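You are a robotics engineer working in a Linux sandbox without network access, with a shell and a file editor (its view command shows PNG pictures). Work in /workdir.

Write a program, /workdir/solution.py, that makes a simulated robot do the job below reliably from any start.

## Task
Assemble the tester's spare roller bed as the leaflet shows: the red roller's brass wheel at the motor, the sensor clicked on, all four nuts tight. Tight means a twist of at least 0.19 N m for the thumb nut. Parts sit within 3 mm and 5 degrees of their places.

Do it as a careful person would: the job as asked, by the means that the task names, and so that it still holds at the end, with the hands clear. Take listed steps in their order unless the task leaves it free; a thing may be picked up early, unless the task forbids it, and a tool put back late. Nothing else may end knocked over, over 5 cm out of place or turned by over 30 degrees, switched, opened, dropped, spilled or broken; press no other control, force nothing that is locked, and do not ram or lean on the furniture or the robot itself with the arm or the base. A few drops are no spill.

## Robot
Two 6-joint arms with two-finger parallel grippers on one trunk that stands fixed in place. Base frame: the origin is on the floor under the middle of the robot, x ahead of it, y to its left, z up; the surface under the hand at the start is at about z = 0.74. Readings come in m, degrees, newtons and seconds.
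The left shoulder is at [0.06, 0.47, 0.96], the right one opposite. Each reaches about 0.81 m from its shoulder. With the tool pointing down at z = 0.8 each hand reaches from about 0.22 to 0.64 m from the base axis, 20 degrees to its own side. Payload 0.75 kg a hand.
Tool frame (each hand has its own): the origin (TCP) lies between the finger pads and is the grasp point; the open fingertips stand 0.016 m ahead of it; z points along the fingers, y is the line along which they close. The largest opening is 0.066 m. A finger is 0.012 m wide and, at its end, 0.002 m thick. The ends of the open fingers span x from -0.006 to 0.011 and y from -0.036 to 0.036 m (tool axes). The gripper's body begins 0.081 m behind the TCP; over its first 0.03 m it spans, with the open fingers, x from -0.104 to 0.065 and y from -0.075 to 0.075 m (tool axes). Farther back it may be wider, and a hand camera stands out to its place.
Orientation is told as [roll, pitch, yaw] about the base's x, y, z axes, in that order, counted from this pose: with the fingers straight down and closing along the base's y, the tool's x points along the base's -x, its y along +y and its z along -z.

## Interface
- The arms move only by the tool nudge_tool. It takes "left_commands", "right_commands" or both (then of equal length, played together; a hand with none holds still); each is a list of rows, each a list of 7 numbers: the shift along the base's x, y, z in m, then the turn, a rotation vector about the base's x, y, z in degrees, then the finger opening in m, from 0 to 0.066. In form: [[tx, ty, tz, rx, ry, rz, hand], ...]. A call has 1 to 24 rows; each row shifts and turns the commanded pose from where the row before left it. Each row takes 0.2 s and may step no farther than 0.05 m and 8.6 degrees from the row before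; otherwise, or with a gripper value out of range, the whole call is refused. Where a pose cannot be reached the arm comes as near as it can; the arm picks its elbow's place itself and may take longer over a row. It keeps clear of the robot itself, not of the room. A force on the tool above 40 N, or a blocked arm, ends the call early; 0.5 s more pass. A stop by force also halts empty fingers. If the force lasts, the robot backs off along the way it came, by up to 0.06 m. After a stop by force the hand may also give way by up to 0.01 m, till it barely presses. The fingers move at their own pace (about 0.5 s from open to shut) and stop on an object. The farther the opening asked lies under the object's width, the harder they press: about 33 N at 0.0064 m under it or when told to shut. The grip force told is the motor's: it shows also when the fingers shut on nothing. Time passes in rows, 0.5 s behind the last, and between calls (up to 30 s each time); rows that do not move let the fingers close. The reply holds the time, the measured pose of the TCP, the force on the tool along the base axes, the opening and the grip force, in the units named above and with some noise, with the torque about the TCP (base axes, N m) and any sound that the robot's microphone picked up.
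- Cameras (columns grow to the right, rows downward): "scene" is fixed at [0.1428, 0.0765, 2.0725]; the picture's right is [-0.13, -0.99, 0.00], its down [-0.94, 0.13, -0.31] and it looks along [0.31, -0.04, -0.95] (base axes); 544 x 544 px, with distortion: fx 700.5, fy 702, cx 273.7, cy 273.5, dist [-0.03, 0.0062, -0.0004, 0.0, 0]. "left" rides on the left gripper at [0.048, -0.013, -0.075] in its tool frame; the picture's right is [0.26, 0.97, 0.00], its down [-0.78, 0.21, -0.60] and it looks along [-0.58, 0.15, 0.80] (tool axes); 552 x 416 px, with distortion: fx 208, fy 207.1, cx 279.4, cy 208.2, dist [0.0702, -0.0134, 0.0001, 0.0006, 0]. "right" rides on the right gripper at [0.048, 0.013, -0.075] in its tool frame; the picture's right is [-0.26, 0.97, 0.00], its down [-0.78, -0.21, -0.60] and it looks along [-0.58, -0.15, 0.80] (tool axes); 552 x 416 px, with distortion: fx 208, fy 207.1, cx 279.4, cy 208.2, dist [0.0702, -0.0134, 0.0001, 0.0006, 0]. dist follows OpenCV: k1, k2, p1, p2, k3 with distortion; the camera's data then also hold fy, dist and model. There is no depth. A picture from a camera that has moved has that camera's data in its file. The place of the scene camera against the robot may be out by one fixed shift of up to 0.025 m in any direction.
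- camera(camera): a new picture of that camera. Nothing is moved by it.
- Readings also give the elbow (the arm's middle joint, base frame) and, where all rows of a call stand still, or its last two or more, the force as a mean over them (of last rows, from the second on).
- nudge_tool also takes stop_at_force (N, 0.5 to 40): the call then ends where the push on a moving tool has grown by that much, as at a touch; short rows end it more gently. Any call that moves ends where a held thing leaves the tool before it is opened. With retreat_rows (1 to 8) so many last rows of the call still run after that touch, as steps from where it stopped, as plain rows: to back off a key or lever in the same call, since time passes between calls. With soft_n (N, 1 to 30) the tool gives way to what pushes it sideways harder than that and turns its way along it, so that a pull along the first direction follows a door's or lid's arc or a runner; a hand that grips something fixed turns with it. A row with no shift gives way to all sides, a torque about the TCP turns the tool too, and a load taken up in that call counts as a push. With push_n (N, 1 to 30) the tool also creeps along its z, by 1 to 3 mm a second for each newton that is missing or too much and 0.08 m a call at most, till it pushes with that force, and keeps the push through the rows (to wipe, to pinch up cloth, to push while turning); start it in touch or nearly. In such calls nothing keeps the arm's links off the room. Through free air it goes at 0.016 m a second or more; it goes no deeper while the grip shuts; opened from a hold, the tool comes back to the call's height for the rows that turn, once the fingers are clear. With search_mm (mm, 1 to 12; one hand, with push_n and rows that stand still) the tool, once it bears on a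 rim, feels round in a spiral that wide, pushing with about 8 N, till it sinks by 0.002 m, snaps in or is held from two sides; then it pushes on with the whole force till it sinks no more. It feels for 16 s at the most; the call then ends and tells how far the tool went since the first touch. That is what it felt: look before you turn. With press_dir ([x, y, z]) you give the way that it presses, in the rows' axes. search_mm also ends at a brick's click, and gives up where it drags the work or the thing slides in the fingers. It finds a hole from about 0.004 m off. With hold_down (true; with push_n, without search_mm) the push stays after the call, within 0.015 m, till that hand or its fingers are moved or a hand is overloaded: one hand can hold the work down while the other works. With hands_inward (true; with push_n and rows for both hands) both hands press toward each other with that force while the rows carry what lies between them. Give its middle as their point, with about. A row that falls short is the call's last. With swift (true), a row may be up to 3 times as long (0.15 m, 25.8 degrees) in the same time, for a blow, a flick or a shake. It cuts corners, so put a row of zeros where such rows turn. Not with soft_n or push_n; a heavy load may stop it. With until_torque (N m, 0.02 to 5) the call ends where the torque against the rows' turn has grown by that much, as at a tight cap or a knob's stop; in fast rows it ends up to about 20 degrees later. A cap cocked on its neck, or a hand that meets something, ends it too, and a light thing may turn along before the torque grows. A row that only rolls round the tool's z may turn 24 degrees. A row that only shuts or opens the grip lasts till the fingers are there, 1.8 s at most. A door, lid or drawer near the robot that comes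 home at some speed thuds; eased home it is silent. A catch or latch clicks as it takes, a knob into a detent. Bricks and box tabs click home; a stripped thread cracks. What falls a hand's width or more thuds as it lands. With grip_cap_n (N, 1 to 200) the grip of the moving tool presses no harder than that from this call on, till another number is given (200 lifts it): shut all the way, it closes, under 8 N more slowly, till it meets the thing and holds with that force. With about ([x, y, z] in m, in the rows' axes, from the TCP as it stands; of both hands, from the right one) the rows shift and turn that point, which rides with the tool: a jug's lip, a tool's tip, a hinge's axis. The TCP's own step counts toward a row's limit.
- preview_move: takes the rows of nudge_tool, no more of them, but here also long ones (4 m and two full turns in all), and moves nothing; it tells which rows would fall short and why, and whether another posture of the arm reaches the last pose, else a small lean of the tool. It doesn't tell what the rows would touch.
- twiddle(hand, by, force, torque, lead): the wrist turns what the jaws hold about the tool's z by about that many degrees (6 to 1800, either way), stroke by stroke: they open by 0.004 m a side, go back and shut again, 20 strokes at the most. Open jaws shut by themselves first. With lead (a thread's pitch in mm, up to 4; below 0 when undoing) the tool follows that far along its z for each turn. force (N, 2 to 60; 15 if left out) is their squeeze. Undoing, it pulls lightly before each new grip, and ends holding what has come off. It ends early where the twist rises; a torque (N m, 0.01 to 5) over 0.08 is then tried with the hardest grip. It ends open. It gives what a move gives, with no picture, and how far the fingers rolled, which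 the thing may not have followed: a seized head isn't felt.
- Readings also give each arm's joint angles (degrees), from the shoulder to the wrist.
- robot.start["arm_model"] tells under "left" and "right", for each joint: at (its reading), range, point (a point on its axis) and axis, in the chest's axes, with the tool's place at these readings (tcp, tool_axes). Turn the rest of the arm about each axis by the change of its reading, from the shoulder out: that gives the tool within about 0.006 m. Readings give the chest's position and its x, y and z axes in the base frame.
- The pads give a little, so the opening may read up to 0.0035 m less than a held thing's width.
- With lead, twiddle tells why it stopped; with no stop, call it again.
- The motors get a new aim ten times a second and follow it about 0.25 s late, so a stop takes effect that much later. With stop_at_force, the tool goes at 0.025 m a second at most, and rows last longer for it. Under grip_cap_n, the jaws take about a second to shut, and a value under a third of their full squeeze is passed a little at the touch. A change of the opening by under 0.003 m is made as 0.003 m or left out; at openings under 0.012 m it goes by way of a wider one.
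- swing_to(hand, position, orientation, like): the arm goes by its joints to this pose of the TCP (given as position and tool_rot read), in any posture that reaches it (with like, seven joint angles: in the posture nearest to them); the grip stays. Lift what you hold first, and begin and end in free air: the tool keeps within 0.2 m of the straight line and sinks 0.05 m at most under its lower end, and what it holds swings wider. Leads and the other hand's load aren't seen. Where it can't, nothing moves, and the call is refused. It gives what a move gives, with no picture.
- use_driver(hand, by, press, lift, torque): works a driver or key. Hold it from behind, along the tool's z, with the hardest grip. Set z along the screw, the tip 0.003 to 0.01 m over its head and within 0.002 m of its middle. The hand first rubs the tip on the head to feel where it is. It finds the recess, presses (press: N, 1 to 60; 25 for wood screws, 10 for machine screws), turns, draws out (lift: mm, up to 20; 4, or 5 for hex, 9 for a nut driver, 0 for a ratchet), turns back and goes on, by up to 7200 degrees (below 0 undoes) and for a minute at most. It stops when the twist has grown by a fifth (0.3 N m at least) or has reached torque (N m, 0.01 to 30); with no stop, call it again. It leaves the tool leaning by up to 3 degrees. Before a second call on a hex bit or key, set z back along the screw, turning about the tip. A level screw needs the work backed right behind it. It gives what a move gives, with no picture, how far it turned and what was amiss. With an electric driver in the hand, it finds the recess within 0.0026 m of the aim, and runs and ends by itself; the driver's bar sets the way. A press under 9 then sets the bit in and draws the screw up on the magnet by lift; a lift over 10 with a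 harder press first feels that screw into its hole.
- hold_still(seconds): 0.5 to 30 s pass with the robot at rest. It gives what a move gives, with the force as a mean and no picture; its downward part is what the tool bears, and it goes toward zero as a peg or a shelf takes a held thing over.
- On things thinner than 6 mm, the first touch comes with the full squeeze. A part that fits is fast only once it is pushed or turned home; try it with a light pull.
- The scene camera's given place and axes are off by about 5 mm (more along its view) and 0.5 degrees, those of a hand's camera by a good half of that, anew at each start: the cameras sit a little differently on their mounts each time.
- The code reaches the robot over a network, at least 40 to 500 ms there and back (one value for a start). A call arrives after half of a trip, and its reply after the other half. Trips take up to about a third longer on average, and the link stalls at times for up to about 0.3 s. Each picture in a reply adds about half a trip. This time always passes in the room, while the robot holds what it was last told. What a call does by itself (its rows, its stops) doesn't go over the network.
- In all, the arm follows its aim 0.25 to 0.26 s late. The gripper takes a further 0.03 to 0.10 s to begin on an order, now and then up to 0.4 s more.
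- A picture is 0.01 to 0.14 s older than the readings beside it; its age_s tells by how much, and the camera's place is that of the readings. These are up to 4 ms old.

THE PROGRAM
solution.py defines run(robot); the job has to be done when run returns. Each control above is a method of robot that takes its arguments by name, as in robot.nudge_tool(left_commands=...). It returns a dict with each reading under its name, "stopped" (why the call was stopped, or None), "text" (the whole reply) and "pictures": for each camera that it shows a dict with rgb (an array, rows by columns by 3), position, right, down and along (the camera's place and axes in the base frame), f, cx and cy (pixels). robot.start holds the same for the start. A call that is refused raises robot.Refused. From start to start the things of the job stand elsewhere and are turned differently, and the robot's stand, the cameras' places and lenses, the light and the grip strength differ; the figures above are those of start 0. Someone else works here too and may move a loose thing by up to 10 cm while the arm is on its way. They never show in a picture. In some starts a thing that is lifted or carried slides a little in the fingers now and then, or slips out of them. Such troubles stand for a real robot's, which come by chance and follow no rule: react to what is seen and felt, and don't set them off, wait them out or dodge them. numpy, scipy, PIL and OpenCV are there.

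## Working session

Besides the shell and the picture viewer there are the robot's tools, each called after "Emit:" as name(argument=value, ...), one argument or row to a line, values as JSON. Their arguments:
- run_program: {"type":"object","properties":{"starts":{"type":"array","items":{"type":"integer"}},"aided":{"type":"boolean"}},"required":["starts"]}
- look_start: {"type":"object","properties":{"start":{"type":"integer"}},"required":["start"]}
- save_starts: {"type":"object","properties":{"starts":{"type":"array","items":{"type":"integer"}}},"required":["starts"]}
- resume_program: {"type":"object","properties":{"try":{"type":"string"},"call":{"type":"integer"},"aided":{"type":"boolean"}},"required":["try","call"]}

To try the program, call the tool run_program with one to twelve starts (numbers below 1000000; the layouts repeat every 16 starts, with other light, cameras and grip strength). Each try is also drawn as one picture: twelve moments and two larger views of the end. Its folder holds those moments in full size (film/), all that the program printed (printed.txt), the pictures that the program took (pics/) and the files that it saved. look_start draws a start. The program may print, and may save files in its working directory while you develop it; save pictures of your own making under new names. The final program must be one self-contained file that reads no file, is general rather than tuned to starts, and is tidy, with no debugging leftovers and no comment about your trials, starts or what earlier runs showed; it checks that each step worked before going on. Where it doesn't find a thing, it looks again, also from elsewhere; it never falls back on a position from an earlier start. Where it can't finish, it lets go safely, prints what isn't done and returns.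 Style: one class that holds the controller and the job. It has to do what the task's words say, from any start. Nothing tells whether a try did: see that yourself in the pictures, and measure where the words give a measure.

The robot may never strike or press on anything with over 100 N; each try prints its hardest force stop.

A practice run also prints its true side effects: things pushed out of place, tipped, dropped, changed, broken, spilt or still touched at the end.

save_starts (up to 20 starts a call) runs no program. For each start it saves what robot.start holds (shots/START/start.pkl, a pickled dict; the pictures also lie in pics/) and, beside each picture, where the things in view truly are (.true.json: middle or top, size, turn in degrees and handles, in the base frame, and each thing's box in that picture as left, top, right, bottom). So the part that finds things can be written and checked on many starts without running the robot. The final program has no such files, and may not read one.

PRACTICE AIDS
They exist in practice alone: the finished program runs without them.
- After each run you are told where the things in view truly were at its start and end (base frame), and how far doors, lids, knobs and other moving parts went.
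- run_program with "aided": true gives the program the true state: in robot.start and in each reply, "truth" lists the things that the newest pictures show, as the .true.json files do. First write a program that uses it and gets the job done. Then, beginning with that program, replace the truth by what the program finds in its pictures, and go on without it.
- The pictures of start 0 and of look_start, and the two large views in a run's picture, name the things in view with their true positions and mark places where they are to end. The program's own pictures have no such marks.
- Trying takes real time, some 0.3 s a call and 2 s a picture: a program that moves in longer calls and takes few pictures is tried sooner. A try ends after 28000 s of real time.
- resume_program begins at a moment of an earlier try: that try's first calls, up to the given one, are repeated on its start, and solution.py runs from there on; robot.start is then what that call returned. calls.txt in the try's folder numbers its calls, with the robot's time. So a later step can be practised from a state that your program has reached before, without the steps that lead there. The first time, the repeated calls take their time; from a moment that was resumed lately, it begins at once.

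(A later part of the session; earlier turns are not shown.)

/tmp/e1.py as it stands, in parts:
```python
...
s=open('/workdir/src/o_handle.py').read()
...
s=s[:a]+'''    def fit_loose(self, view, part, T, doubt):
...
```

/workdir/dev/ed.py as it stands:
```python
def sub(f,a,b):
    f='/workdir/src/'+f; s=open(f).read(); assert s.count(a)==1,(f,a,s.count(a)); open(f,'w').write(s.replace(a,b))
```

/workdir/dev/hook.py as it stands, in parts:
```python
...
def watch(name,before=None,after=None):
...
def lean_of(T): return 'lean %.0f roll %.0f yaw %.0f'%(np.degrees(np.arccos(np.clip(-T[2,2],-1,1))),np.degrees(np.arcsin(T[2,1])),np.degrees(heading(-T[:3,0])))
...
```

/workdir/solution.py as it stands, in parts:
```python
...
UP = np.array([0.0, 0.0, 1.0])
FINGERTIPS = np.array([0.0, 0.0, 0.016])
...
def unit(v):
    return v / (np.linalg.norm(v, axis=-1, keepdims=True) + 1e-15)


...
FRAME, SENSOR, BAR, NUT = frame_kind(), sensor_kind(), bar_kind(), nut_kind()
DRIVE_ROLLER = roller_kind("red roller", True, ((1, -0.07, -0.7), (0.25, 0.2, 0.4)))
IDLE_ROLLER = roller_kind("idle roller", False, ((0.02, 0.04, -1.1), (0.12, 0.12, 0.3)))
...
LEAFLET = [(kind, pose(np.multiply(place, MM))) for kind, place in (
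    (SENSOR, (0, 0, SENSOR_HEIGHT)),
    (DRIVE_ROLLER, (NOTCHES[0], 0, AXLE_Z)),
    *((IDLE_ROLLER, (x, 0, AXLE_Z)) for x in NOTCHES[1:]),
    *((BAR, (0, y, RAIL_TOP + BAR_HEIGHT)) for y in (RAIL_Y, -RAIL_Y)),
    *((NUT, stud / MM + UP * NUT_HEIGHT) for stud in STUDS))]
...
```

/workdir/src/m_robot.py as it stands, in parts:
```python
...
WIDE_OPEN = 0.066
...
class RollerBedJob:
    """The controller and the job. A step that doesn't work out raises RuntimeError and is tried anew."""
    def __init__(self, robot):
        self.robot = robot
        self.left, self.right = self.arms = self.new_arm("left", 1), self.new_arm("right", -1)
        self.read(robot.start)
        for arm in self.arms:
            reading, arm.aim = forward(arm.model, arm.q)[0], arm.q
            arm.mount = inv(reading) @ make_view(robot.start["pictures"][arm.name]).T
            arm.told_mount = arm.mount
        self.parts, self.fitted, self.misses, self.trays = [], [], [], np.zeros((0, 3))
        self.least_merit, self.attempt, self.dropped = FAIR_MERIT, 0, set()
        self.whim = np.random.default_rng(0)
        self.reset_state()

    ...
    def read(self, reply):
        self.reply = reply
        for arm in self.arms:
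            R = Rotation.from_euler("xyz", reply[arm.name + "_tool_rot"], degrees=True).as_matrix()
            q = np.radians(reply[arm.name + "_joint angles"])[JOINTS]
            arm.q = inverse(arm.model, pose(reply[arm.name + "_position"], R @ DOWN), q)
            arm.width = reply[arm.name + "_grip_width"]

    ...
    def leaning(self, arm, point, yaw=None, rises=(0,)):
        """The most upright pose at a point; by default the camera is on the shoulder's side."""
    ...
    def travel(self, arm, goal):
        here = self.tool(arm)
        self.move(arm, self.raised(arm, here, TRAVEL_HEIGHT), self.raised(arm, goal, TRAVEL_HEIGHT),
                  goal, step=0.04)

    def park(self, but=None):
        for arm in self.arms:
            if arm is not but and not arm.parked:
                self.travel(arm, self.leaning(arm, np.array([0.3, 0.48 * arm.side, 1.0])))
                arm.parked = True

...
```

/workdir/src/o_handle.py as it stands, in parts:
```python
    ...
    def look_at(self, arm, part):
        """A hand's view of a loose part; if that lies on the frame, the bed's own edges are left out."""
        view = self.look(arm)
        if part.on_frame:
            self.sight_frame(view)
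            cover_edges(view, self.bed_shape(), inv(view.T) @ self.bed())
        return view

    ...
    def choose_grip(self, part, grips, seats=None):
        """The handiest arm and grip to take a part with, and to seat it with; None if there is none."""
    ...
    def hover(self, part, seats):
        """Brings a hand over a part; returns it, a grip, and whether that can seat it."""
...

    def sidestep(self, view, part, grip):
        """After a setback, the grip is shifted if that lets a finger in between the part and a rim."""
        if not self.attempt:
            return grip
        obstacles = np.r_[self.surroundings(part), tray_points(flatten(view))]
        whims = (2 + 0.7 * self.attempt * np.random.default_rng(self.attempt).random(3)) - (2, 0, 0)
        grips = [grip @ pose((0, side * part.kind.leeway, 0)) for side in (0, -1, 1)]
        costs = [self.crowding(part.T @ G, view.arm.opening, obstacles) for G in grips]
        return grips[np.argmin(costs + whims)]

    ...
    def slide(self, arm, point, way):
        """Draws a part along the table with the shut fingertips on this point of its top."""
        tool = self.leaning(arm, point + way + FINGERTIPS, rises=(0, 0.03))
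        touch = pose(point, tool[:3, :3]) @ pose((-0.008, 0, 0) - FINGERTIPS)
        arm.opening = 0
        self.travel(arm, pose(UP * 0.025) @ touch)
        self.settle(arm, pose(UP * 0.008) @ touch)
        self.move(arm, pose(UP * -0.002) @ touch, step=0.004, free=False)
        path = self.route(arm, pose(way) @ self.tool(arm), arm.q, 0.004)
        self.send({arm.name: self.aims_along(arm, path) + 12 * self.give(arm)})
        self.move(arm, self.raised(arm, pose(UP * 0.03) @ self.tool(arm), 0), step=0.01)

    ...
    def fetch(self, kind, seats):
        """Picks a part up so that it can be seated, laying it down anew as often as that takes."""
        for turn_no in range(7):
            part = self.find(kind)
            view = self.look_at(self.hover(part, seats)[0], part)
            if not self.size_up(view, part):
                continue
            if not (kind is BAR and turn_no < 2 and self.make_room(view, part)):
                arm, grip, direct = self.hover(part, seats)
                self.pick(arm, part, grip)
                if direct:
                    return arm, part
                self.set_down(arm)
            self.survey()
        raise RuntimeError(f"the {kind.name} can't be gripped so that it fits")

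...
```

View /workdir/pics/a.png

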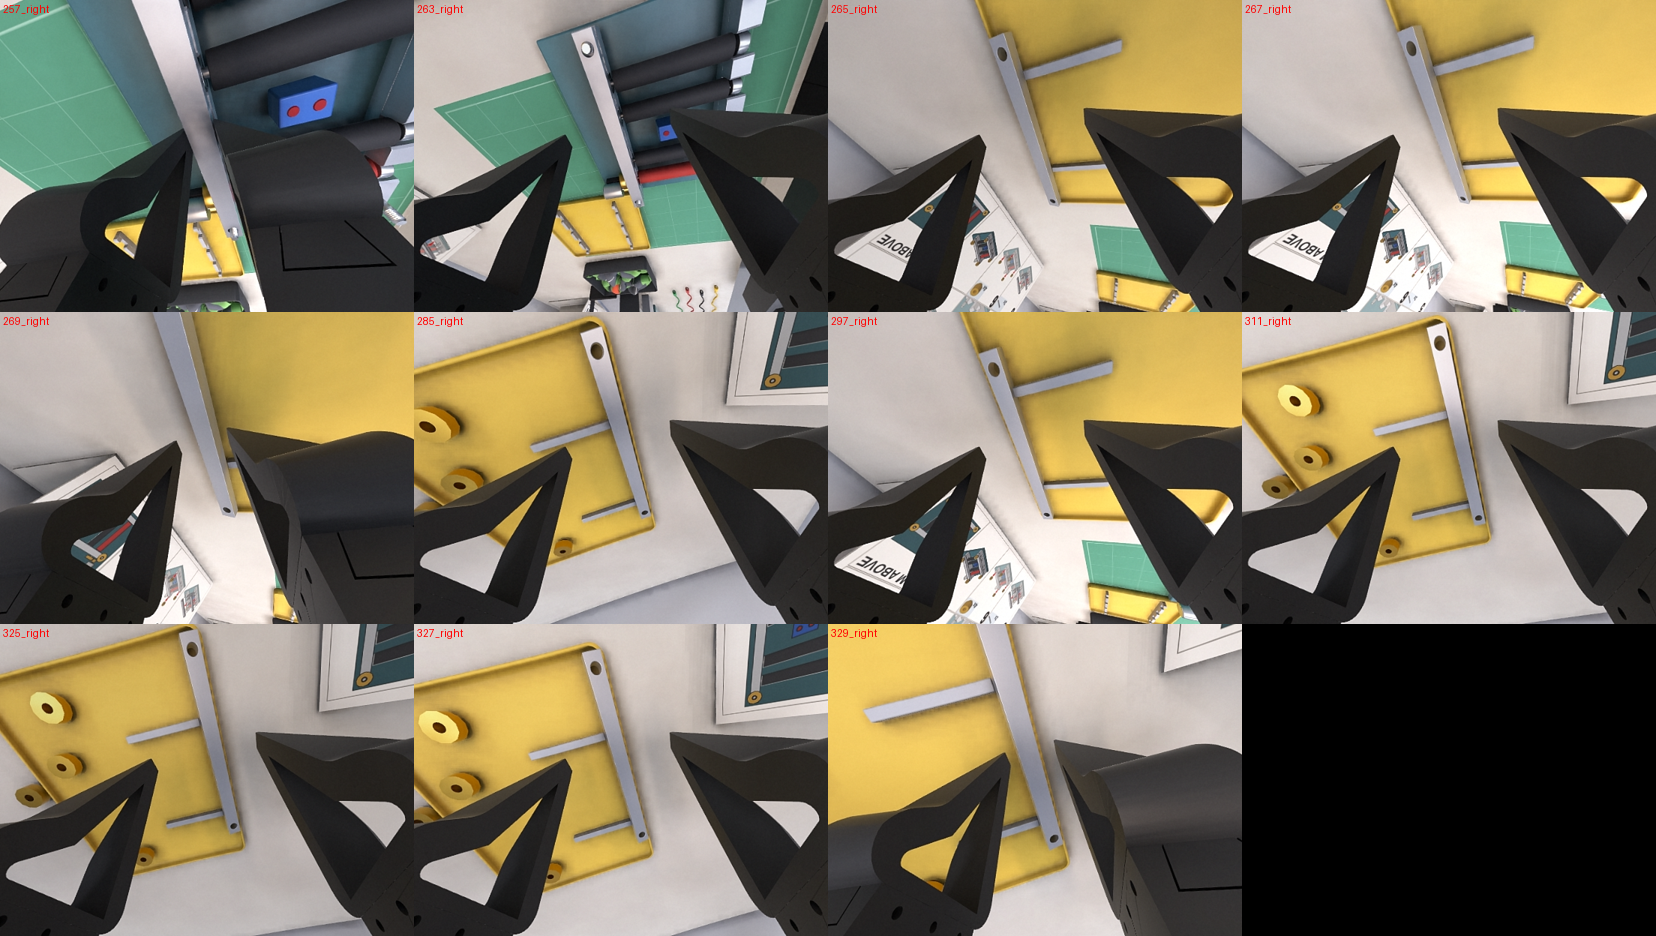

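```bash
cd /workdir; cp -r src dev/src_ctx12a; cat > /tmp/e.py <<'EOF'
import sys; sys.path.insert(0,'dev')
from ed import sub
f='src/o_handle.py'
sub(f,'''    def sidestep(self, view, part, grip):''','''    def close_view(self, part, seats):
        """A view from over a part, or from short of a bar that has to be slid within reach first."""
        middle = part.T[:3, 3]
        arm = min(self.arms, key=lambda arm: np.linalg.norm(middle - arm.shoulder))
        way = (middle - arm.shoulder) * (1, 1, 0)
        if (part.kind is not BAR or not 0.6 < np.linalg.norm(way) < 0.73
                or self.choose_grip(part, BAR.rough_grips)):
            return self.look_at(self.hover(part, seats)[0], part)
        self.park(but=arm)
        arm.opening = WIDE_OPEN
        self.travel(arm, self.leaning(arm, middle + 0.1 * (UP - unit(way))))
        return self.look_at(arm, part)

    def sidestep(self, view, part, grip):''')
sub(f,'''            view = self.look_at(self.hover(part, seats)[0], part)
''','''            view = self.close_view(part, seats)
''')
sub(f,'''        tool = self.leaning(arm, point + way + FINGERTIPS, rises=(0, 0.03))
''','''        farthest = max(point, point + way, key=lambda end: np.linalg.norm(end - arm.shoulder))
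        tool = self.leaning(arm, farthest + FINGERTIPS, rises=(0, 0.03))
''')
sub('src/m_robot.py','''        self.whim = np.random.default_rng(0)
''','''        self.whim = np.random.default_rng(0)  # keeps a part from being laid the same way over and over
''')
EOF
python3 /tmp/e.py
cat > dev/x8.py <<'EOF'
exec(open('/workdir/dev/hook.py').read())
# bars only
LEAFLET[:]=[(k,T) for k,T in LEAFLET if k is BAR]
_survey=RollerBedJob.spot_parts
def spot_parts(s,view,kinds):
    keep=LEAFLET[:]; n=len(s.fitted)
    LEAFLET.extend([(SENSOR,0),(DRIVE_ROLLER,0)]+[(IDLE_ROLLER,0)]*3+[(NUT,0)]*4)
    try: return _survey(s,view,kinds)
    finally: LEAFLET[:]=keep
RollerBedJob.spot_parts=spot_parts
watch('close_view',None,lambda s,r,p,seats:(r.arm.name,p.T[:3,3]*1e3,'far %.0f'%(1e3*np.linalg.norm((p.T[:3,3]-r.arm.shoulder)[:2])),lean_of(s.tool(r.arm))))
EOF
echo "exec(open('/workdir/dev/x8.py').read())" > solution.py; python3 -c "
import runpy; runpy.run_path('solution.py')"
```

```text
Traceback (most recent call last):
  File "/tmp/e.py", line 4, in <module>
    sub(f,'''    def sidestep(self, view, part, grip):''','''    def close_view(self, part, seats):
    ~~~^^^^^^^^^^^^^^^^^^^^^^^^^^^^^^^^^^^^^^^^^^^^^^^^^^^^^^^^^^^^^^^^^^^^^^^^^^^^^^^^^^^^^^^^^^^^
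            """A view from over a part, or from short of a bar that has to be slid within reach first."""
            ^^^^^^^^^^^^^^^^^^^^^^^^^^^^^^^^^^^^^^^^^^^^^^^^^^^^^^^^^^^^^^^^^^^^^^^^^^^^^^^^^^^^^^^^^^^^^
    ...<10 lines>...
    
    
        def sidestep(self, view, part, grip):''')
        ^^^^^^^^^^^^^^^^^^^^^^^^^^^^^^^^^^^^^^^^^
  File "/workdir/dev/ed.py", line 2, in sub
    f='/workdir/src/'+f; s=open(f).read(); assert s.count(a)==1,(f,a,s.count(a)); open(f,'w').write(s.replace(a,b))
                           ~~~~^^^
FileNotFoundError: [Errno 2] No such file or directory: '/workdir/src/src/o_handle.py'
Traceback (most recent call last):
  File "<string>", line 2, in <module>
    import runpy; runpy.run_path('solution.py')
                  ~~~~~~~~~~~~~~^^^^^^^^^^^^^^^
  File "solution.py", line 1, in <module>
    exec(open('/workdir/dev/x8.py').read())
    ~~~~^^^^^^^^^^^^^^^^^^^^^^^^^^^^^^^^^^^
  File "<string>", line 11, in <module>
  File "<string>", line 61, in watch
AttributeError: type object 'RollerBedJob' has no attribute 'close_view'
```

```bash
cd /workdir; sed -i "s#f='src/o_handle.py'#f='o_handle.py'#; s#'src/m_robot.py'#'m_robot.py'#" /tmp/e.py; python3 /tmp/e.py && python3 -c "
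import runpy; runpy.run_path('solution.py')"
```

```text
(no output)
```

Emit:
run_program(
  starts=[207,111,31,217,25,41,26,42,28,44,205,29],
  aided=true,
)

```text
start 207: the program ran to its end; ended at 573 s after 255 calls; force stops 0; side effects: none; picture: runs/048_start207/film.png
truly, at the start (base frame, m): roller bed frame middle [0.466, -0.052, 0.77], turned 86.0 degrees; drive roller middle [0.569, 0.203, 0.759], turned -98.0 degrees; idle roller middle [0.575, 0.299, 0.759], turned -98.0 degrees; idle roller middle [0.568, 0.251, 0.759], turned -98.0 degrees; idle roller middle [0.555, 0.156, 0.759], turned -98.0 degrees; clamp bar middle [0.58, -0.335, 0.758], turned -90.0 degrees; clamp bar middle [0.675, -0.229, 0.748], turned -92.0 degrees; speed sensor middle [0.525, -0.441, 0.756], turned 116.0 degrees; thumb nut middle [0.515, -0.233, 0.751], turned 90.0 degrees; thumb nut middle [0.493, -0.285, 0.751], turned 90.0 degrees; thumb nut middle [0.539, -0.323, 0.751], turned -146.0 degrees; thumb nut middle [0.357, -0.366, 0.747], turned 138.0 degrees; roller tray middle [0.565, 0.226, 0.748], turned -98.0 degrees; clamp tray middle [0.56, -0.335, 0.746], turned -90.0 degrees
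truly, at the end (base frame, m): roller bed frame middle [0.316, 0.0, 0.77], turned 91.0 degrees; drive roller middle [0.569, 0.203, 0.759], turned -98.0 degrees; idle roller middle [0.575, 0.299, 0.759], turned -98.0 degrees; idle roller middle [0.568, 0.251, 0.759], turned -98.0 degrees; idle roller middle [0.555, 0.156, 0.759], turned -98.0 degrees; clamp bar middle [0.272, 0.0, 0.786], turned -89.0 degrees; clamp bar middle [0.396, 0.002, 0.786], turned -89.0 degrees; speed sensor middle [0.525, -0.441, 0.756], turned 116.0 degrees; thumb nut middle [0.515, -0.233, 0.751], turned 90.0 degrees; thumb nut middle [0.493, -0.285, 0.751], turned 90.0 degrees; thumb nut middle [0.539, -0.323, 0.751], turned -146.0 degrees; thumb nut middle [0.357, -0.366, 0.747], turned 138.0 degrees; playmat middle [0.536, 0.462, 0.76], its own corners [[0.465, 0.556, 0.745], [0.482, 0.379, 0.746], [0.608, 0.367, 0.778], [0.596, 0.556, 0.745]], 29% lying open; mat tray middle [0.535, 0.465, 0.757], turned -90.0 degrees; clamp tray middle [0.56, -0.335, 0.746], turned -90.0 degrees; roller tray middle [0.565, 0.226, 0.748], turned -98.0 degrees
The roller bed is assembled.

start 111: the program ran to its end; ended at 391 s after 172 calls; force stops 0; side effects: none; picture: runs/048_start111/film.png
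truly, at the start (base frame, m): roller bed frame middle [0.466, -0.052, 0.77], turned 86.0 degrees; drive roller middle [0.569, 0.203, 0.759], turned -98.0 degrees; idle roller middle [0.575, 0.299, 0.759], turned -98.0 degrees; idle roller middle [0.568, 0.251, 0.759], turned -98.0 degrees; idle roller middle [0.555, 0.156, 0.759], turned -98.0 degrees; clamp bar middle [0.58, -0.335, 0.758], turned -90.0 degrees; clamp bar middle [0.675, -0.229, 0.748], turned -92.0 degrees; speed sensor middle [0.525, -0.441, 0.756], turned 116.0 degrees; thumb nut middle [0.515, -0.233, 0.751], turned 90.0 degrees; thumb nut middle [0.493, -0.285, 0.751], turned 90.0 degrees; thumb nut middle [0.539, -0.323, 0.751], turned -146.0 degrees; thumb nut middle [0.357, -0.366, 0.747], turned 138.0 degrees; clamp tray middle [0.56, -0.335, 0.746], turned -90.0 degrees; roller tray middle [0.565, 0.226, 0.748], turned -98.0 degrees
truly, at the end (base frame, m): roller bed frame middle [0.307, -0.004, 0.77], turned 90.0 degrees; drive roller middle [0.569, 0.203, 0.759], turned -98.0 degrees; idle roller middle [0.575, 0.299, 0.759], turned -98.0 degrees; idle roller middle [0.568, 0.251, 0.759], turned -98.0 degrees; idle roller middle [0.555, 0.156, 0.759], turned -98.0 degrees; clamp bar middle [0.264, -0.004, 0.786], turned -90.0 degrees; clamp bar middle [0.387, -0.004, 0.786], turned -90.0 degrees; speed sensor middle [0.525, -0.441, 0.756], turned 116.0 degrees; thumb nut middle [0.515, -0.233, 0.751], turned 90.0 degrees; thumb nut middle [0.493, -0.285, 0.751], turned 90.0 degrees; thumb nut middle [0.539, -0.323, 0.751], turned -146.0 degrees; thumb nut middle [0.357, -0.366, 0.747], turned 138.0 degrees; yellow plug middle [0.245, 0.678, 0.746], turned 0.0 degrees; red plug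 middle [0.345, 0.683, 0.746], turned 0.0 degrees; playmat middle [0.536, 0.462, 0.76], its own corners [[0.465, 0.556, 0.745], [0.482, 0.379, 0.746], [0.608, 0.367, 0.778], [0.596, 0.556, 0.745]], 29% lying open; mat tray middle [0.535, 0.465, 0.757], turned -90.0 degrees
The roller bed is assembled.

start 31: the program ran to its end; ended at 680 s after 293 calls; force stops 0; side effects: none; picture: runs/048_start31/film.png
truly, at the start (base frame, m): roller bed frame middle [0.466, -0.052, 0.77], turned 86.0 degrees; drive roller middle [0.569, 0.202, 0.759], turned -98.0 degrees; idle roller middle [0.575, 0.299, 0.759], turned -98.0 degrees; idle roller middle [0.568, 0.251, 0.759], turned -98.0 degrees; idle roller middle [0.555, 0.156, 0.759], turned -98.0 degrees; clamp bar middle [0.58, -0.335, 0.758], turned -90.0 degrees; clamp bar middle [0.675, -0.23, 0.748], turned -92.0 degrees; speed sensor middle [0.525, -0.441, 0.756], turned 116.0 degrees; thumb nut middle [0.515, -0.233, 0.751], turned 90.0 degrees; thumb nut middle [0.493, -0.285, 0.751], turned 90.0 degrees; thumb nut middle [0.539, -0.323, 0.751], turned -146.0 degrees; thumb nut middle [0.357, -0.366, 0.747], turned 138.0 degrees; clamp tray middle [0.56, -0.335, 0.746], turned -90.0 degrees; roller tray middle [0.565, 0.226, 0.748], turned -98.0 degrees
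truly, at the end (base frame, m): roller bed frame middle [0.305, -0.004, 0.77], turned 90.0 degrees; drive roller middle [0.569, 0.202, 0.759], turned -98.0 degrees; idle roller middle [0.575, 0.299, 0.759], turned -98.0 degrees; idle roller middle [0.568, 0.251, 0.759], turned -98.0 degrees; idle roller middle [0.555, 0.156, 0.759], turned -98.0 degrees; clamp bar middle [0.262, -0.004, 0.786], turned -90.0 degrees; clamp bar middle [0.385, -0.004, 0.786], turned 90.0 degrees; speed sensor middle [0.525, -0.441, 0.756], turned 116.0 degrees; thumb nut middle [0.515, -0.233, 0.751], turned 90.0 degrees; thumb nut middle [0.493, -0.285, 0.751], turned 90.0 degrees; thumb nut middle [0.539, -0.323, 0.751], turned -146.0 degrees; thumb nut middle [0.357, -0.366, 0.747], turned 138.0 degrees; playmat middle [0.536, 0.462, 0.76], its own corners [[0.465, 0.556, 0.745], [0.483, 0.378, 0.746], [0.608, 0.367, 0.778], [0.596, 0.556, 0.745]], 29% lying open; mat tray middle [0.535, 0.465, 0.757], turned -90.0 degrees; clamp tray middle [0.56, -0.335, 0.746], turned -90.0 degrees
The roller bed is assembled.

start 217: the program ran to its end; ended at 562 s after 213 calls; force stops 0; side effects: none; picture: runs/048_start217/film.png
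truly, at the start (base frame, m): roller bed frame middle [0.572, -0.105, 0.77], turned -97.0 degrees; drive roller middle [0.522, 0.128, 0.759], turned -93.0 degrees; idle roller middle [0.518, 0.225, 0.759], turned -93.0 degrees; idle roller middle [0.516, 0.177, 0.759], turned -93.0 degrees; idle roller middle [0.512, 0.081, 0.759], turned -93.0 degrees; clamp bar middle [0.58, -0.385, 0.758], turned -90.0 degrees; clamp bar middle [0.654, -0.367, 0.755], turned 90.0 degrees; speed sensor middle [0.38, -0.456, 0.752], turned 153.0 degrees; thumb nut middle [0.515, -0.283, 0.751], turned 90.0 degrees; thumb nut middle [0.493, -0.335, 0.751], turned 90.0 degrees; thumb nut middle [0.437, -0.359, 0.747], turned -6.0 degrees; thumb nut middle [0.518, -0.485, 0.751], turned 159.0 degrees; clamp tray middle [0.56, -0.385, 0.746], turned -90.0 degrees; roller tray middle [0.515, 0.152, 0.748], turned -93.0 degrees
truly, at the end (base frame, m): roller bed frame middle [0.352, -0.079, 0.77], turned -91.0 degrees; drive roller middle [0.522, 0.128, 0.759], turned -93.0 degrees; idle roller middle [0.518, 0.225, 0.759], turned -93.0 degrees; idle roller middle [0.516, 0.177, 0.759], turned -93.0 degrees; idle roller middle [0.512, 0.081, 0.759], turned -93.0 degrees; clamp bar middle [0.395, -0.079, 0.786], turned -91.0 degrees; clamp bar middle [0.271, -0.078, 0.786], turned -91.0 degrees; speed sensor middle [0.38, -0.456, 0.752], turned 153.0 degrees; thumb nut middle [0.504, -0.284, 0.751], turned 90.0 degrees; thumb nut middle [0.483, -0.336, 0.751], turned 91.0 degrees; thumb nut middle [0.437, -0.359, 0.747], turned -6.0 degrees; thumb nut middle [0.509, -0.486, 0.751], turned 160.0 degrees; yellow plug middle [0.245, 0.627, 0.746], turned 0.0 degrees; red plug middle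 [0.345, 0.632, 0.746], turned 0.0 degrees; playmat middle [0.536, 0.412, 0.76], its own corners [[0.465, 0.506, 0.745], [0.483, 0.328, 0.746], [0.608, 0.317, 0.778], [0.596, 0.506, 0.745]], 29% lying open; mat tray middle [0.535, 0.415, 0.757], turned -90.0 degrees
The roller bed is assembled.

start 25: the program ran to its end; ended at 471 s after 207 calls; force stops 1, the hardest at 40 N; side effects: none; picture: runs/048_start25/film.png
truly, at the start (base frame, m): roller bed frame middle [0.572, -0.105, 0.77], turned -97.0 degrees; drive roller middle [0.522, 0.128, 0.759], turned -93.0 degrees; idle roller middle [0.518, 0.225, 0.759], turned -93.0 degrees; idle roller middle [0.516, 0.177, 0.759], turned -93.0 degrees; idle roller middle [0.512, 0.081, 0.759], turned -93.0 degrees; clamp bar middle [0.58, -0.385, 0.758], turned -90.0 degrees; clamp bar middle [0.654, -0.367, 0.755], turned 90.0 degrees; speed sensor middle [0.38, -0.456, 0.752], turned 153.0 degrees; thumb nut middle [0.515, -0.283, 0.751], turned 90.0 degrees; thumb nut middle [0.493, -0.335, 0.751], turned 90.0 degrees; thumb nut middle [0.437, -0.359, 0.747], turned -6.0 degrees; thumb nut middle [0.518, -0.485, 0.751], turned 159.0 degrees; roller tray middle [0.515, 0.152, 0.748], turned -93.0 degrees; clamp tray middle [0.56, -0.385, 0.746], turned -90.0 degrees
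truly, at the end (base frame, m): roller bed frame middle [0.352, -0.079, 0.77], turned -91.0 degrees; drive roller middle [0.522, 0.128, 0.759], turned -93.0 degrees; idle roller middle [0.518, 0.225, 0.759], turned -93.0 degrees; idle roller middle [0.516, 0.177, 0.759], turned -93.0 degrees; idle roller middle [0.512, 0.081, 0.759], turned -93.0 degrees; clamp bar middle [0.396, -0.079, 0.786], turned -91.0 degrees; clamp bar middle [0.273, -0.078, 0.786], turned -91.0 degrees; speed sensor middle [0.38, -0.456, 0.752], turned 153.0 degrees; thumb nut middle [0.547, -0.288, 0.751], turned 86.0 degrees; thumb nut middle [0.521, -0.338, 0.751], turned 86.0 degrees; thumb nut middle [0.437, -0.359, 0.747], turned -6.0 degrees; thumb nut middle [0.536, -0.49, 0.751], turned 154.0 degrees; red plug middle [0.345, 0.632, 0.746], turned 0.0 degrees; playmat middle [0.536, 0.412, 0.76], its own corners [[0.465, 0.506, 0.745], [0.483, 0.328, 0.746], [0.608, 0.317, 0.778], [0.596, 0.506, 0.745]], 29% lying open; mat tray middle [0.535, 0.415, 0.757], turned -90.0 degrees; clamp tray middle [0.585, -0.393, 0.746], turned -94.0 degrees
The roller bed is assembled.

start 41: the program ran to its end; ended at 506 s after 218 calls; force stops 2, the hardest at 47 N; side effects: none; picture: runs/048_start41/film.png
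truly, at the start (base frame, m): roller bed frame middle [0.572, -0.105, 0.77], turned -97.0 degrees; drive roller middle [0.522, 0.128, 0.759], turned -93.0 degrees; idle roller middle [0.518, 0.225, 0.759], turned -93.0 degrees; idle roller middle [0.516, 0.177, 0.759], turned -93.0 degrees; idle roller middle [0.512, 0.081, 0.759], turned -93.0 degrees; clamp bar middle [0.58, -0.385, 0.758], turned -90.0 degrees; clamp bar middle [0.654, -0.367, 0.755], turned 90.0 degrees; speed sensor middle [0.38, -0.456, 0.752], turned 153.0 degrees; thumb nut middle [0.515, -0.283, 0.751], turned 90.0 degrees; thumb nut middle [0.493, -0.335, 0.751], turned 90.0 degrees; thumb nut middle [0.437, -0.359, 0.747], turned -6.0 degrees; thumb nut middle [0.518, -0.485, 0.751], turned 159.0 degrees; clamp tray middle [0.56, -0.385, 0.746], turned -90.0 degrees; roller tray middle [0.515, 0.152, 0.748], turned -93.0 degrees
truly, at the end (base frame, m): roller bed frame middle [0.347, -0.077, 0.77], turned -91.0 degrees; drive roller middle [0.522, 0.128, 0.759], turned -93.0 degrees; idle roller middle [0.518, 0.225, 0.759], turned -93.0 degrees; idle roller middle [0.516, 0.177, 0.759], turned -93.0 degrees; idle roller middle [0.512, 0.081, 0.759], turned -93.0 degrees; clamp bar middle [0.39, -0.077, 0.786], turned -91.0 degrees; clamp bar middle [0.267, -0.075, 0.786], turned -91.0 degrees; speed sensor middle [0.38, -0.456, 0.752], turned 153.0 degrees; thumb nut middle [0.511, -0.283, 0.751], turned 91.0 degrees; thumb nut middle [0.492, -0.334, 0.751], turned 91.0 degrees; thumb nut middle [0.437, -0.359, 0.747], turned -6.0 degrees; thumb nut middle [0.521, -0.485, 0.751], turned 159.0 degrees; playmat middle [0.536, 0.412, 0.76], its own corners [[0.465, 0.506, 0.745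], [0.483, 0.328, 0.746], [0.608, 0.317, 0.778], [0.596, 0.506, 0.745]], 29% lying open; mat tray middle [0.535, 0.415, 0.757], turned -90.0 degrees; clamp tray middle [0.568, -0.385, 0.746], turned -90.0 degrees
The roller bed is assembled.

start 26: the program ran to its end; ended at 312 s after 145 calls; force stops 0; side effects: none; picture: runs/048_start26/film.png
truly, at the start (base frame, m): roller bed frame middle [0.576, -0.051, 0.77], turned 17.0 degrees; drive roller middle [0.546, 0.183, 0.759], turned -93.0 degrees; idle roller middle [0.543, 0.28, 0.759], turned -93.0 degrees; idle roller middle [0.54, 0.232, 0.759], turned -93.0 degrees; idle roller middle [0.535, 0.136, 0.759], turned -93.0 degrees; clamp bar middle [0.577, -0.447, 0.758], turned -88.0 degrees; clamp bar middle [0.67, -0.346, 0.757], turned -72.0 degrees; speed sensor middle [0.375, -0.423, 0.752], turned 63.0 degrees; thumb nut middle [0.515, -0.233, 0.751], turned 90.0 degrees; thumb nut middle [0.493, -0.285, 0.751], turned 90.0 degrees; thumb nut middle [0.436, -0.352, 0.747], turned -28.0 degrees; thumb nut middle [0.471, -0.412, 0.751], turned 68.0 degrees; clamp tray middle [0.56, -0.335, 0.746], turned -90.0 degrees; roller tray middle [0.539, 0.207, 0.748], turned -93.0 degrees
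truly, at the end (base frame, m): roller bed frame middle [0.351, -0.018, 0.77], turned -1.0 degrees; drive roller middle [0.546, 0.183, 0.759], turned -93.0 degrees; idle roller middle [0.543, 0.28, 0.759], turned -93.0 degrees; idle roller middle [0.54, 0.232, 0.759], turned -93.0 degrees; idle roller middle [0.535, 0.136, 0.759], turned -93.0 degrees; clamp bar middle [0.353, 0.025, 0.786], turned 179.0 degrees; clamp bar middle [0.348, -0.098, 0.786], turned 179.0 degrees; speed sensor middle [0.375, -0.423, 0.752], turned 63.0 degrees; thumb nut middle [0.513, -0.232, 0.751], turned 91.0 degrees; thumb nut middle [0.495, -0.287, 0.751], turned 90.0 degrees; thumb nut middle [0.436, -0.352, 0.747], turned -28.0 degrees; thumb nut middle [0.475, -0.412, 0.751], turned 68.0 degrees; playmat middle [0.536, 0.462, 0.76], its own corners [[0.465, 0.556, 0.745], [0.483, 0.378, 0.746], [0.608, 0.367, 0.778], [0.596, 0.556, 0.745]], 29% lying open; mat tray middle [0.535, 0.465, 0.757], turned -90.0 degrees; clamp tray middle [0.557, -0.335, 0.746], turned -90.0 degrees; roller tray middle [0.539, 0.207, 0.748], turned -93.0 degrees
The roller bed is assembled.

start 42: the program ran to its end; ended at 720 s after 281 calls; force stops 0; side effects: none; picture: runs/048_start42/film.png
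truly, at the start (base frame, m): roller bed frame middle [0.576, -0.051, 0.77], turned 17.0 degrees; drive roller middle [0.546, 0.184, 0.759], turned -93.0 degrees; idle roller middle [0.542, 0.28, 0.759], turned -93.0 degrees; idle roller middle [0.54, 0.232, 0.759], turned -93.0 degrees; idle roller middle [0.535, 0.136, 0.759], turned -93.0 degrees; clamp bar middle [0.577, -0.447, 0.758], turned -88.0 degrees; clamp bar middle [0.67, -0.345, 0.757], turned -72.0 degrees; speed sensor middle [0.375, -0.423, 0.752], turned 63.0 degrees; thumb nut middle [0.515, -0.233, 0.751], turned 90.0 degrees; thumb nut middle [0.493, -0.285, 0.751], turned 90.0 degrees; thumb nut middle [0.436, -0.352, 0.747], turned -28.0 degrees; thumb nut middle [0.471, -0.412, 0.751], turned 68.0 degrees; clamp tray middle [0.56, -0.335, 0.746], turned -90.0 degrees; roller tray middle [0.539, 0.207, 0.748], turned -93.0 degrees
truly, at the end (base frame, m): roller bed frame middle [0.353, -0.013, 0.77], turned -2.0 degrees; drive roller middle [0.546, 0.184, 0.759], turned -93.0 degrees; idle roller middle [0.542, 0.28, 0.759], turned -93.0 degrees; idle roller middle [0.54, 0.232, 0.759], turned -93.0 degrees; idle roller middle [0.535, 0.136, 0.759], turned -93.0 degrees; clamp bar middle [0.356, 0.03, 0.786], turned 178.0 degrees; clamp bar middle [0.351, -0.093, 0.786], turned 178.0 degrees; speed sensor middle [0.375, -0.423, 0.752], turned 63.0 degrees; thumb nut middle [0.515, -0.233, 0.751], turned 90.0 degrees; thumb nut middle [0.493, -0.285, 0.751], turned 90.0 degrees; thumb nut middle [0.436, -0.352, 0.747], turned -28.0 degrees; thumb nut middle [0.471, -0.412, 0.751], turned 68.0 degrees; playmat middle [0.536, 0.462, 0.76], its own corners [[0.465, 0.556, 0.745], [0.482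, 0.379, 0.746], [0.608, 0.367, 0.778], [0.596, 0.556, 0.745]], 29% lying open; mat tray middle [0.535, 0.465, 0.757], turned -90.0 degrees; clamp tray middle [0.56, -0.335, 0.746], turned -90.0 degrees; roller tray middle [0.539, 0.207, 0.748], turned -93.0 degrees
The roller bed is assembled.

start 28: the program ran to its end; ended at 310 s after 145 calls; force stops 0; side effects: none; picture: runs/048_start28/film.png
truly, at the start (base frame, m): roller bed frame middle [0.537, 0.038, 0.77], turned 10.0 degrees; drive roller middle [0.561, 0.272, 0.759], turned -93.0 degrees; idle roller middle [0.559, 0.368, 0.759], turned -93.0 degrees; idle roller middle [0.556, 0.321, 0.759], turned -93.0 degrees; idle roller middle [0.551, 0.225, 0.759], turned -93.0 degrees; clamp bar middle [0.517, -0.296, 0.758], turned -75.0 degrees; clamp bar middle [0.633, -0.231, 0.746], turned 87.0 degrees; speed sensor middle [0.307, -0.311, 0.752], turned 171.0 degrees; thumb nut middle [0.465, -0.133, 0.751], turned 90.0 degrees; thumb nut middle [0.443, -0.185, 0.751], turned 90.0 degrees; thumb nut middle [0.309, -0.236, 0.747], turned 48.0 degrees; thumb nut middle [0.362, -0.24, 0.747], turned 172.0 degrees; clamp tray middle [0.51, -0.235, 0.746], turned -90.0 degrees; roller tray middle [0.555, 0.296, 0.748], turned -93.0 degrees; roller bed leaflet middle [0.795, 0.124, 0.873], turned -91.0 degrees
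truly, at the end (base frame, m): roller bed frame middle [0.361, 0.01, 0.77], turned -1.0 degrees; drive roller middle [0.561, 0.272, 0.759], turned -93.0 degrees; idle roller middle [0.559, 0.368, 0.759], turned -93.0 degrees; idle roller middle [0.556, 0.321, 0.759], turned -93.0 degrees; idle roller middle [0.551, 0.225, 0.759], turned -93.0 degrees; clamp bar middle [0.362, 0.053, 0.786], turned 179.0 degrees; clamp bar middle [0.36, -0.07, 0.786], turned -1.0 degrees; speed sensor middle [0.307, -0.311, 0.752], turned 171.0 degrees; thumb nut middle [0.465, -0.133, 0.751], turned 90.0 degrees; thumb nut middle [0.443, -0.185, 0.751], turned 90.0 degrees; thumb nut middle [0.309, -0.236, 0.747], turned 48.0 degrees; thumb nut middle [0.362, -0.24, 0.747], turned 172.0 degrees; playmat middle [0.486, 0.562, 0.76], its own corners [[0.415, 0.656, 0.745], [0.433, 0.478, 0.746], [0.558, 0.467, 0.778], [0.546, 0.656, 0.745]], 29% lying open; mat tray middle [0.485, 0.565, 0.757], turned -90.0 degrees; roller tray middle [0.555, 0.296, 0.748], turned -93.0 degrees; clamp tray middle [0.51, -0.235, 0.746], turned -90.0 degrees
The roller bed is assembled.

start 44: the program ran to its end; ended at 354 s after 155 calls; force stops 1, the hardest at 46 N; side effects: none; picture: runs/048_start44/film.png
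truly, at the start (base frame, m): roller bed frame middle [0.537, 0.038, 0.77], turned 10.0 degrees; drive roller middle [0.561, 0.272, 0.759], turned -93.0 degrees; idle roller middle [0.559, 0.368, 0.759], turned -93.0 degrees; idle roller middle [0.556, 0.321, 0.759], turned -93.0 degrees; idle roller middle [0.551, 0.225, 0.759], turned -93.0 degrees; clamp bar middle [0.517, -0.296, 0.758], turned -75.0 degrees; clamp bar middle [0.633, -0.231, 0.746], turned 87.0 degrees; speed sensor middle [0.307, -0.311, 0.752], turned 171.0 degrees; thumb nut middle [0.465, -0.133, 0.751], turned 90.0 degrees; thumb nut middle [0.443, -0.185, 0.751], turned 90.0 degrees; thumb nut middle [0.309, -0.236, 0.747], turned 48.0 degrees; thumb nut middle [0.362, -0.24, 0.747], turned 172.0 degrees; clamp tray middle [0.51, -0.235, 0.746], turned -90.0 degrees; roller tray middle [0.555, 0.296, 0.748], turned -93.0 degrees
truly, at the end (base frame, m): roller bed frame middle [0.365, 0.011, 0.77], turned 0.0 degrees; drive roller middle [0.561, 0.272, 0.759], turned -93.0 degrees; idle roller middle [0.559, 0.368, 0.759], turned -93.0 degrees; idle roller middle [0.556, 0.321, 0.759], turned -93.0 degrees; idle roller middle [0.551, 0.225, 0.759], turned -93.0 degrees; clamp bar middle [0.366, 0.055, 0.786], turned 180.0 degrees; clamp bar middle [0.365, -0.069, 0.786], turned 0.0 degrees; speed sensor middle [0.307, -0.311, 0.752], turned 171.0 degrees; thumb nut middle [0.465, -0.133, 0.751], turned 90.0 degrees; thumb nut middle [0.443, -0.185, 0.751], turned 90.0 degrees; thumb nut middle [0.309, -0.236, 0.747], turned 48.0 degrees; thumb nut middle [0.362, -0.24, 0.747], turned 172.0 degrees; playmat middle [0.486, 0.562, 0.76], its own corners [[0.415, 0.656, 0.745], [0.433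, 0.478, 0.746], [0.558, 0.467, 0.778], [0.546, 0.656, 0.745]], 29% lying open; mat tray middle [0.485, 0.565, 0.757], turned -90.0 degrees; roller tray middle [0.555, 0.296, 0.748], turned -93.0 degrees; clamp tray middle [0.51, -0.235, 0.746], turned -90.0 degrees
The roller bed is assembled.

start 205: the program ran to its end; ended at 396 s after 194 calls; force stops 0; side effects: none; picture: runs/048_start205/film.png
truly, at the start (base frame, m): roller bed frame middle [0.489, -0.004, 0.77], turned -94.0 degrees; drive roller middle [0.556, 0.26, 0.759], turned -89.0 degrees; idle roller middle [0.546, 0.356, 0.759], turned -89.0 degrees; idle roller middle [0.547, 0.308, 0.759], turned -89.0 degrees; idle roller middle [0.549, 0.212, 0.759], turned -89.0 degrees; clamp bar middle [0.415, -0.436, 0.748], turned 177.0 degrees; clamp bar middle [0.619, -0.367, 0.757], turned -125.0 degrees; speed sensor middle [0.475, -0.385, 0.756], turned -94.0 degrees; thumb nut middle [0.465, -0.183, 0.751], turned 90.0 degrees; thumb nut middle [0.443, -0.235, 0.751], turned 90.0 degrees; thumb nut middle [0.485, -0.323, 0.751], turned 11.0 degrees; thumb nut middle [0.443, -0.339, 0.751], turned 90.0 degrees; clamp tray middle [0.51, -0.285, 0.746], turned -90.0 degrees; roller tray middle [0.548, 0.283, 0.748], turned -89.0 degrees
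truly, at the end (base frame, m): roller bed frame middle [0.344, 0.007, 0.77], turned -90.0 degrees; drive roller middle [0.556, 0.26, 0.759], turned -89.0 degrees; idle roller middle [0.546, 0.356, 0.759], turned -89.0 degrees; idle roller middle [0.547, 0.308, 0.759], turned -89.0 degrees; idle roller middle [0.549, 0.212, 0.759], turned -89.0 degrees; clamp bar middle [0.264, 0.007, 0.786], turned -90.0 degrees; clamp bar middle [0.387, 0.007, 0.786], turned -90.0 degrees; speed sensor middle [0.475, -0.385, 0.756], turned -94.0 degrees; thumb nut middle [0.465, -0.183, 0.751], turned 90.0 degrees; thumb nut middle [0.443, -0.235, 0.751], turned 90.0 degrees; thumb nut middle [0.485, -0.323, 0.751], turned 11.0 degrees; thumb nut middle [0.443, -0.339, 0.751], turned 90.0 degrees; playmat middle [0.486, 0.512, 0.76], its own corners [[0.415, 0.606, 0.745], [0.432, 0.429, 0.746], [0.558, 0.417, 0.778], [0.546, 0.606, 0.745]], 29% lying open; mat tray middle [0.485, 0.515, 0.757], turned -90.0 degrees; clamp tray middle [0.51, -0.285, 0.746], turned -90.0 degrees; roller tray middle [0.548, 0.283, 0.748], turned -89.0 degrees
The roller bed is assembled.

start 29: the program ran to its end; ended at 299 s after 137 calls; force stops 0; side effects: none; picture: runs/048_start29/film.png
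truly, at the start (base frame, m): roller bed frame middle [0.489, -0.004, 0.77], turned -94.0 degrees; drive roller middle [0.556, 0.26, 0.759], turned -89.0 degrees; idle roller middle [0.546, 0.356, 0.759], turned -89.0 degrees; idle roller middle [0.547, 0.308, 0.759], turned -89.0 degrees; idle roller middle [0.549, 0.212, 0.759], turned -89.0 degrees; clamp bar middle [0.415, -0.436, 0.748], turned 177.0 degrees; clamp bar middle [0.619, -0.367, 0.757], turned -125.0 degrees; speed sensor middle [0.475, -0.385, 0.756], turned -94.0 degrees; thumb nut middle [0.465, -0.183, 0.751], turned 90.0 degrees; thumb nut middle [0.443, -0.235, 0.751], turned 90.0 degrees; thumb nut middle [0.485, -0.323, 0.751], turned 11.0 degrees; thumb nut middle [0.443, -0.339, 0.751], turned 90.0 degrees; clamp tray middle [0.51, -0.285, 0.746], turned -90.0 degrees
truly, at the end (base frame, m): roller bed frame middle [0.35, -0.001, 0.77], turned -90.0 degrees; drive roller middle [0.556, 0.26, 0.759], turned -89.0 degrees; idle roller middle [0.546, 0.356, 0.759], turned -89.0 degrees; idle roller middle [0.547, 0.308, 0.759], turned -89.0 degrees; idle roller middle [0.549, 0.212, 0.759], turned -89.0 degrees; clamp bar middle [0.393, -0.002, 0.786], turned -90.0 degrees; clamp bar middle [0.269, -0.002, 0.786], turned -90.0 degrees; speed sensor middle [0.475, -0.385, 0.756], turned -94.0 degrees; thumb nut middle [0.465, -0.183, 0.751], turned 90.0 degrees; thumb nut middle [0.443, -0.235, 0.751], turned 90.0 degrees; thumb nut middle [0.485, -0.323, 0.751], turned 11.0 degrees; thumb nut middle [0.443, -0.339, 0.751], turned 90.0 degrees; playmat middle [0.486, 0.512, 0.76], its own corners [[0.415, 0.606, 0.745], [0.432, 0.429, 0.746], [0.558, 0.417, 0.778], [0.546, 0.606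, 0.745]], 29% lying open; mat tray middle [0.485, 0.515, 0.757], turned -90.0 degrees; clamp tray middle [0.51, -0.285, 0.746], turned -90.0 degrees; roller tray middle [0.548, 0.283, 0.748], turned -89.0 degrees
The roller bed is assembled.
```

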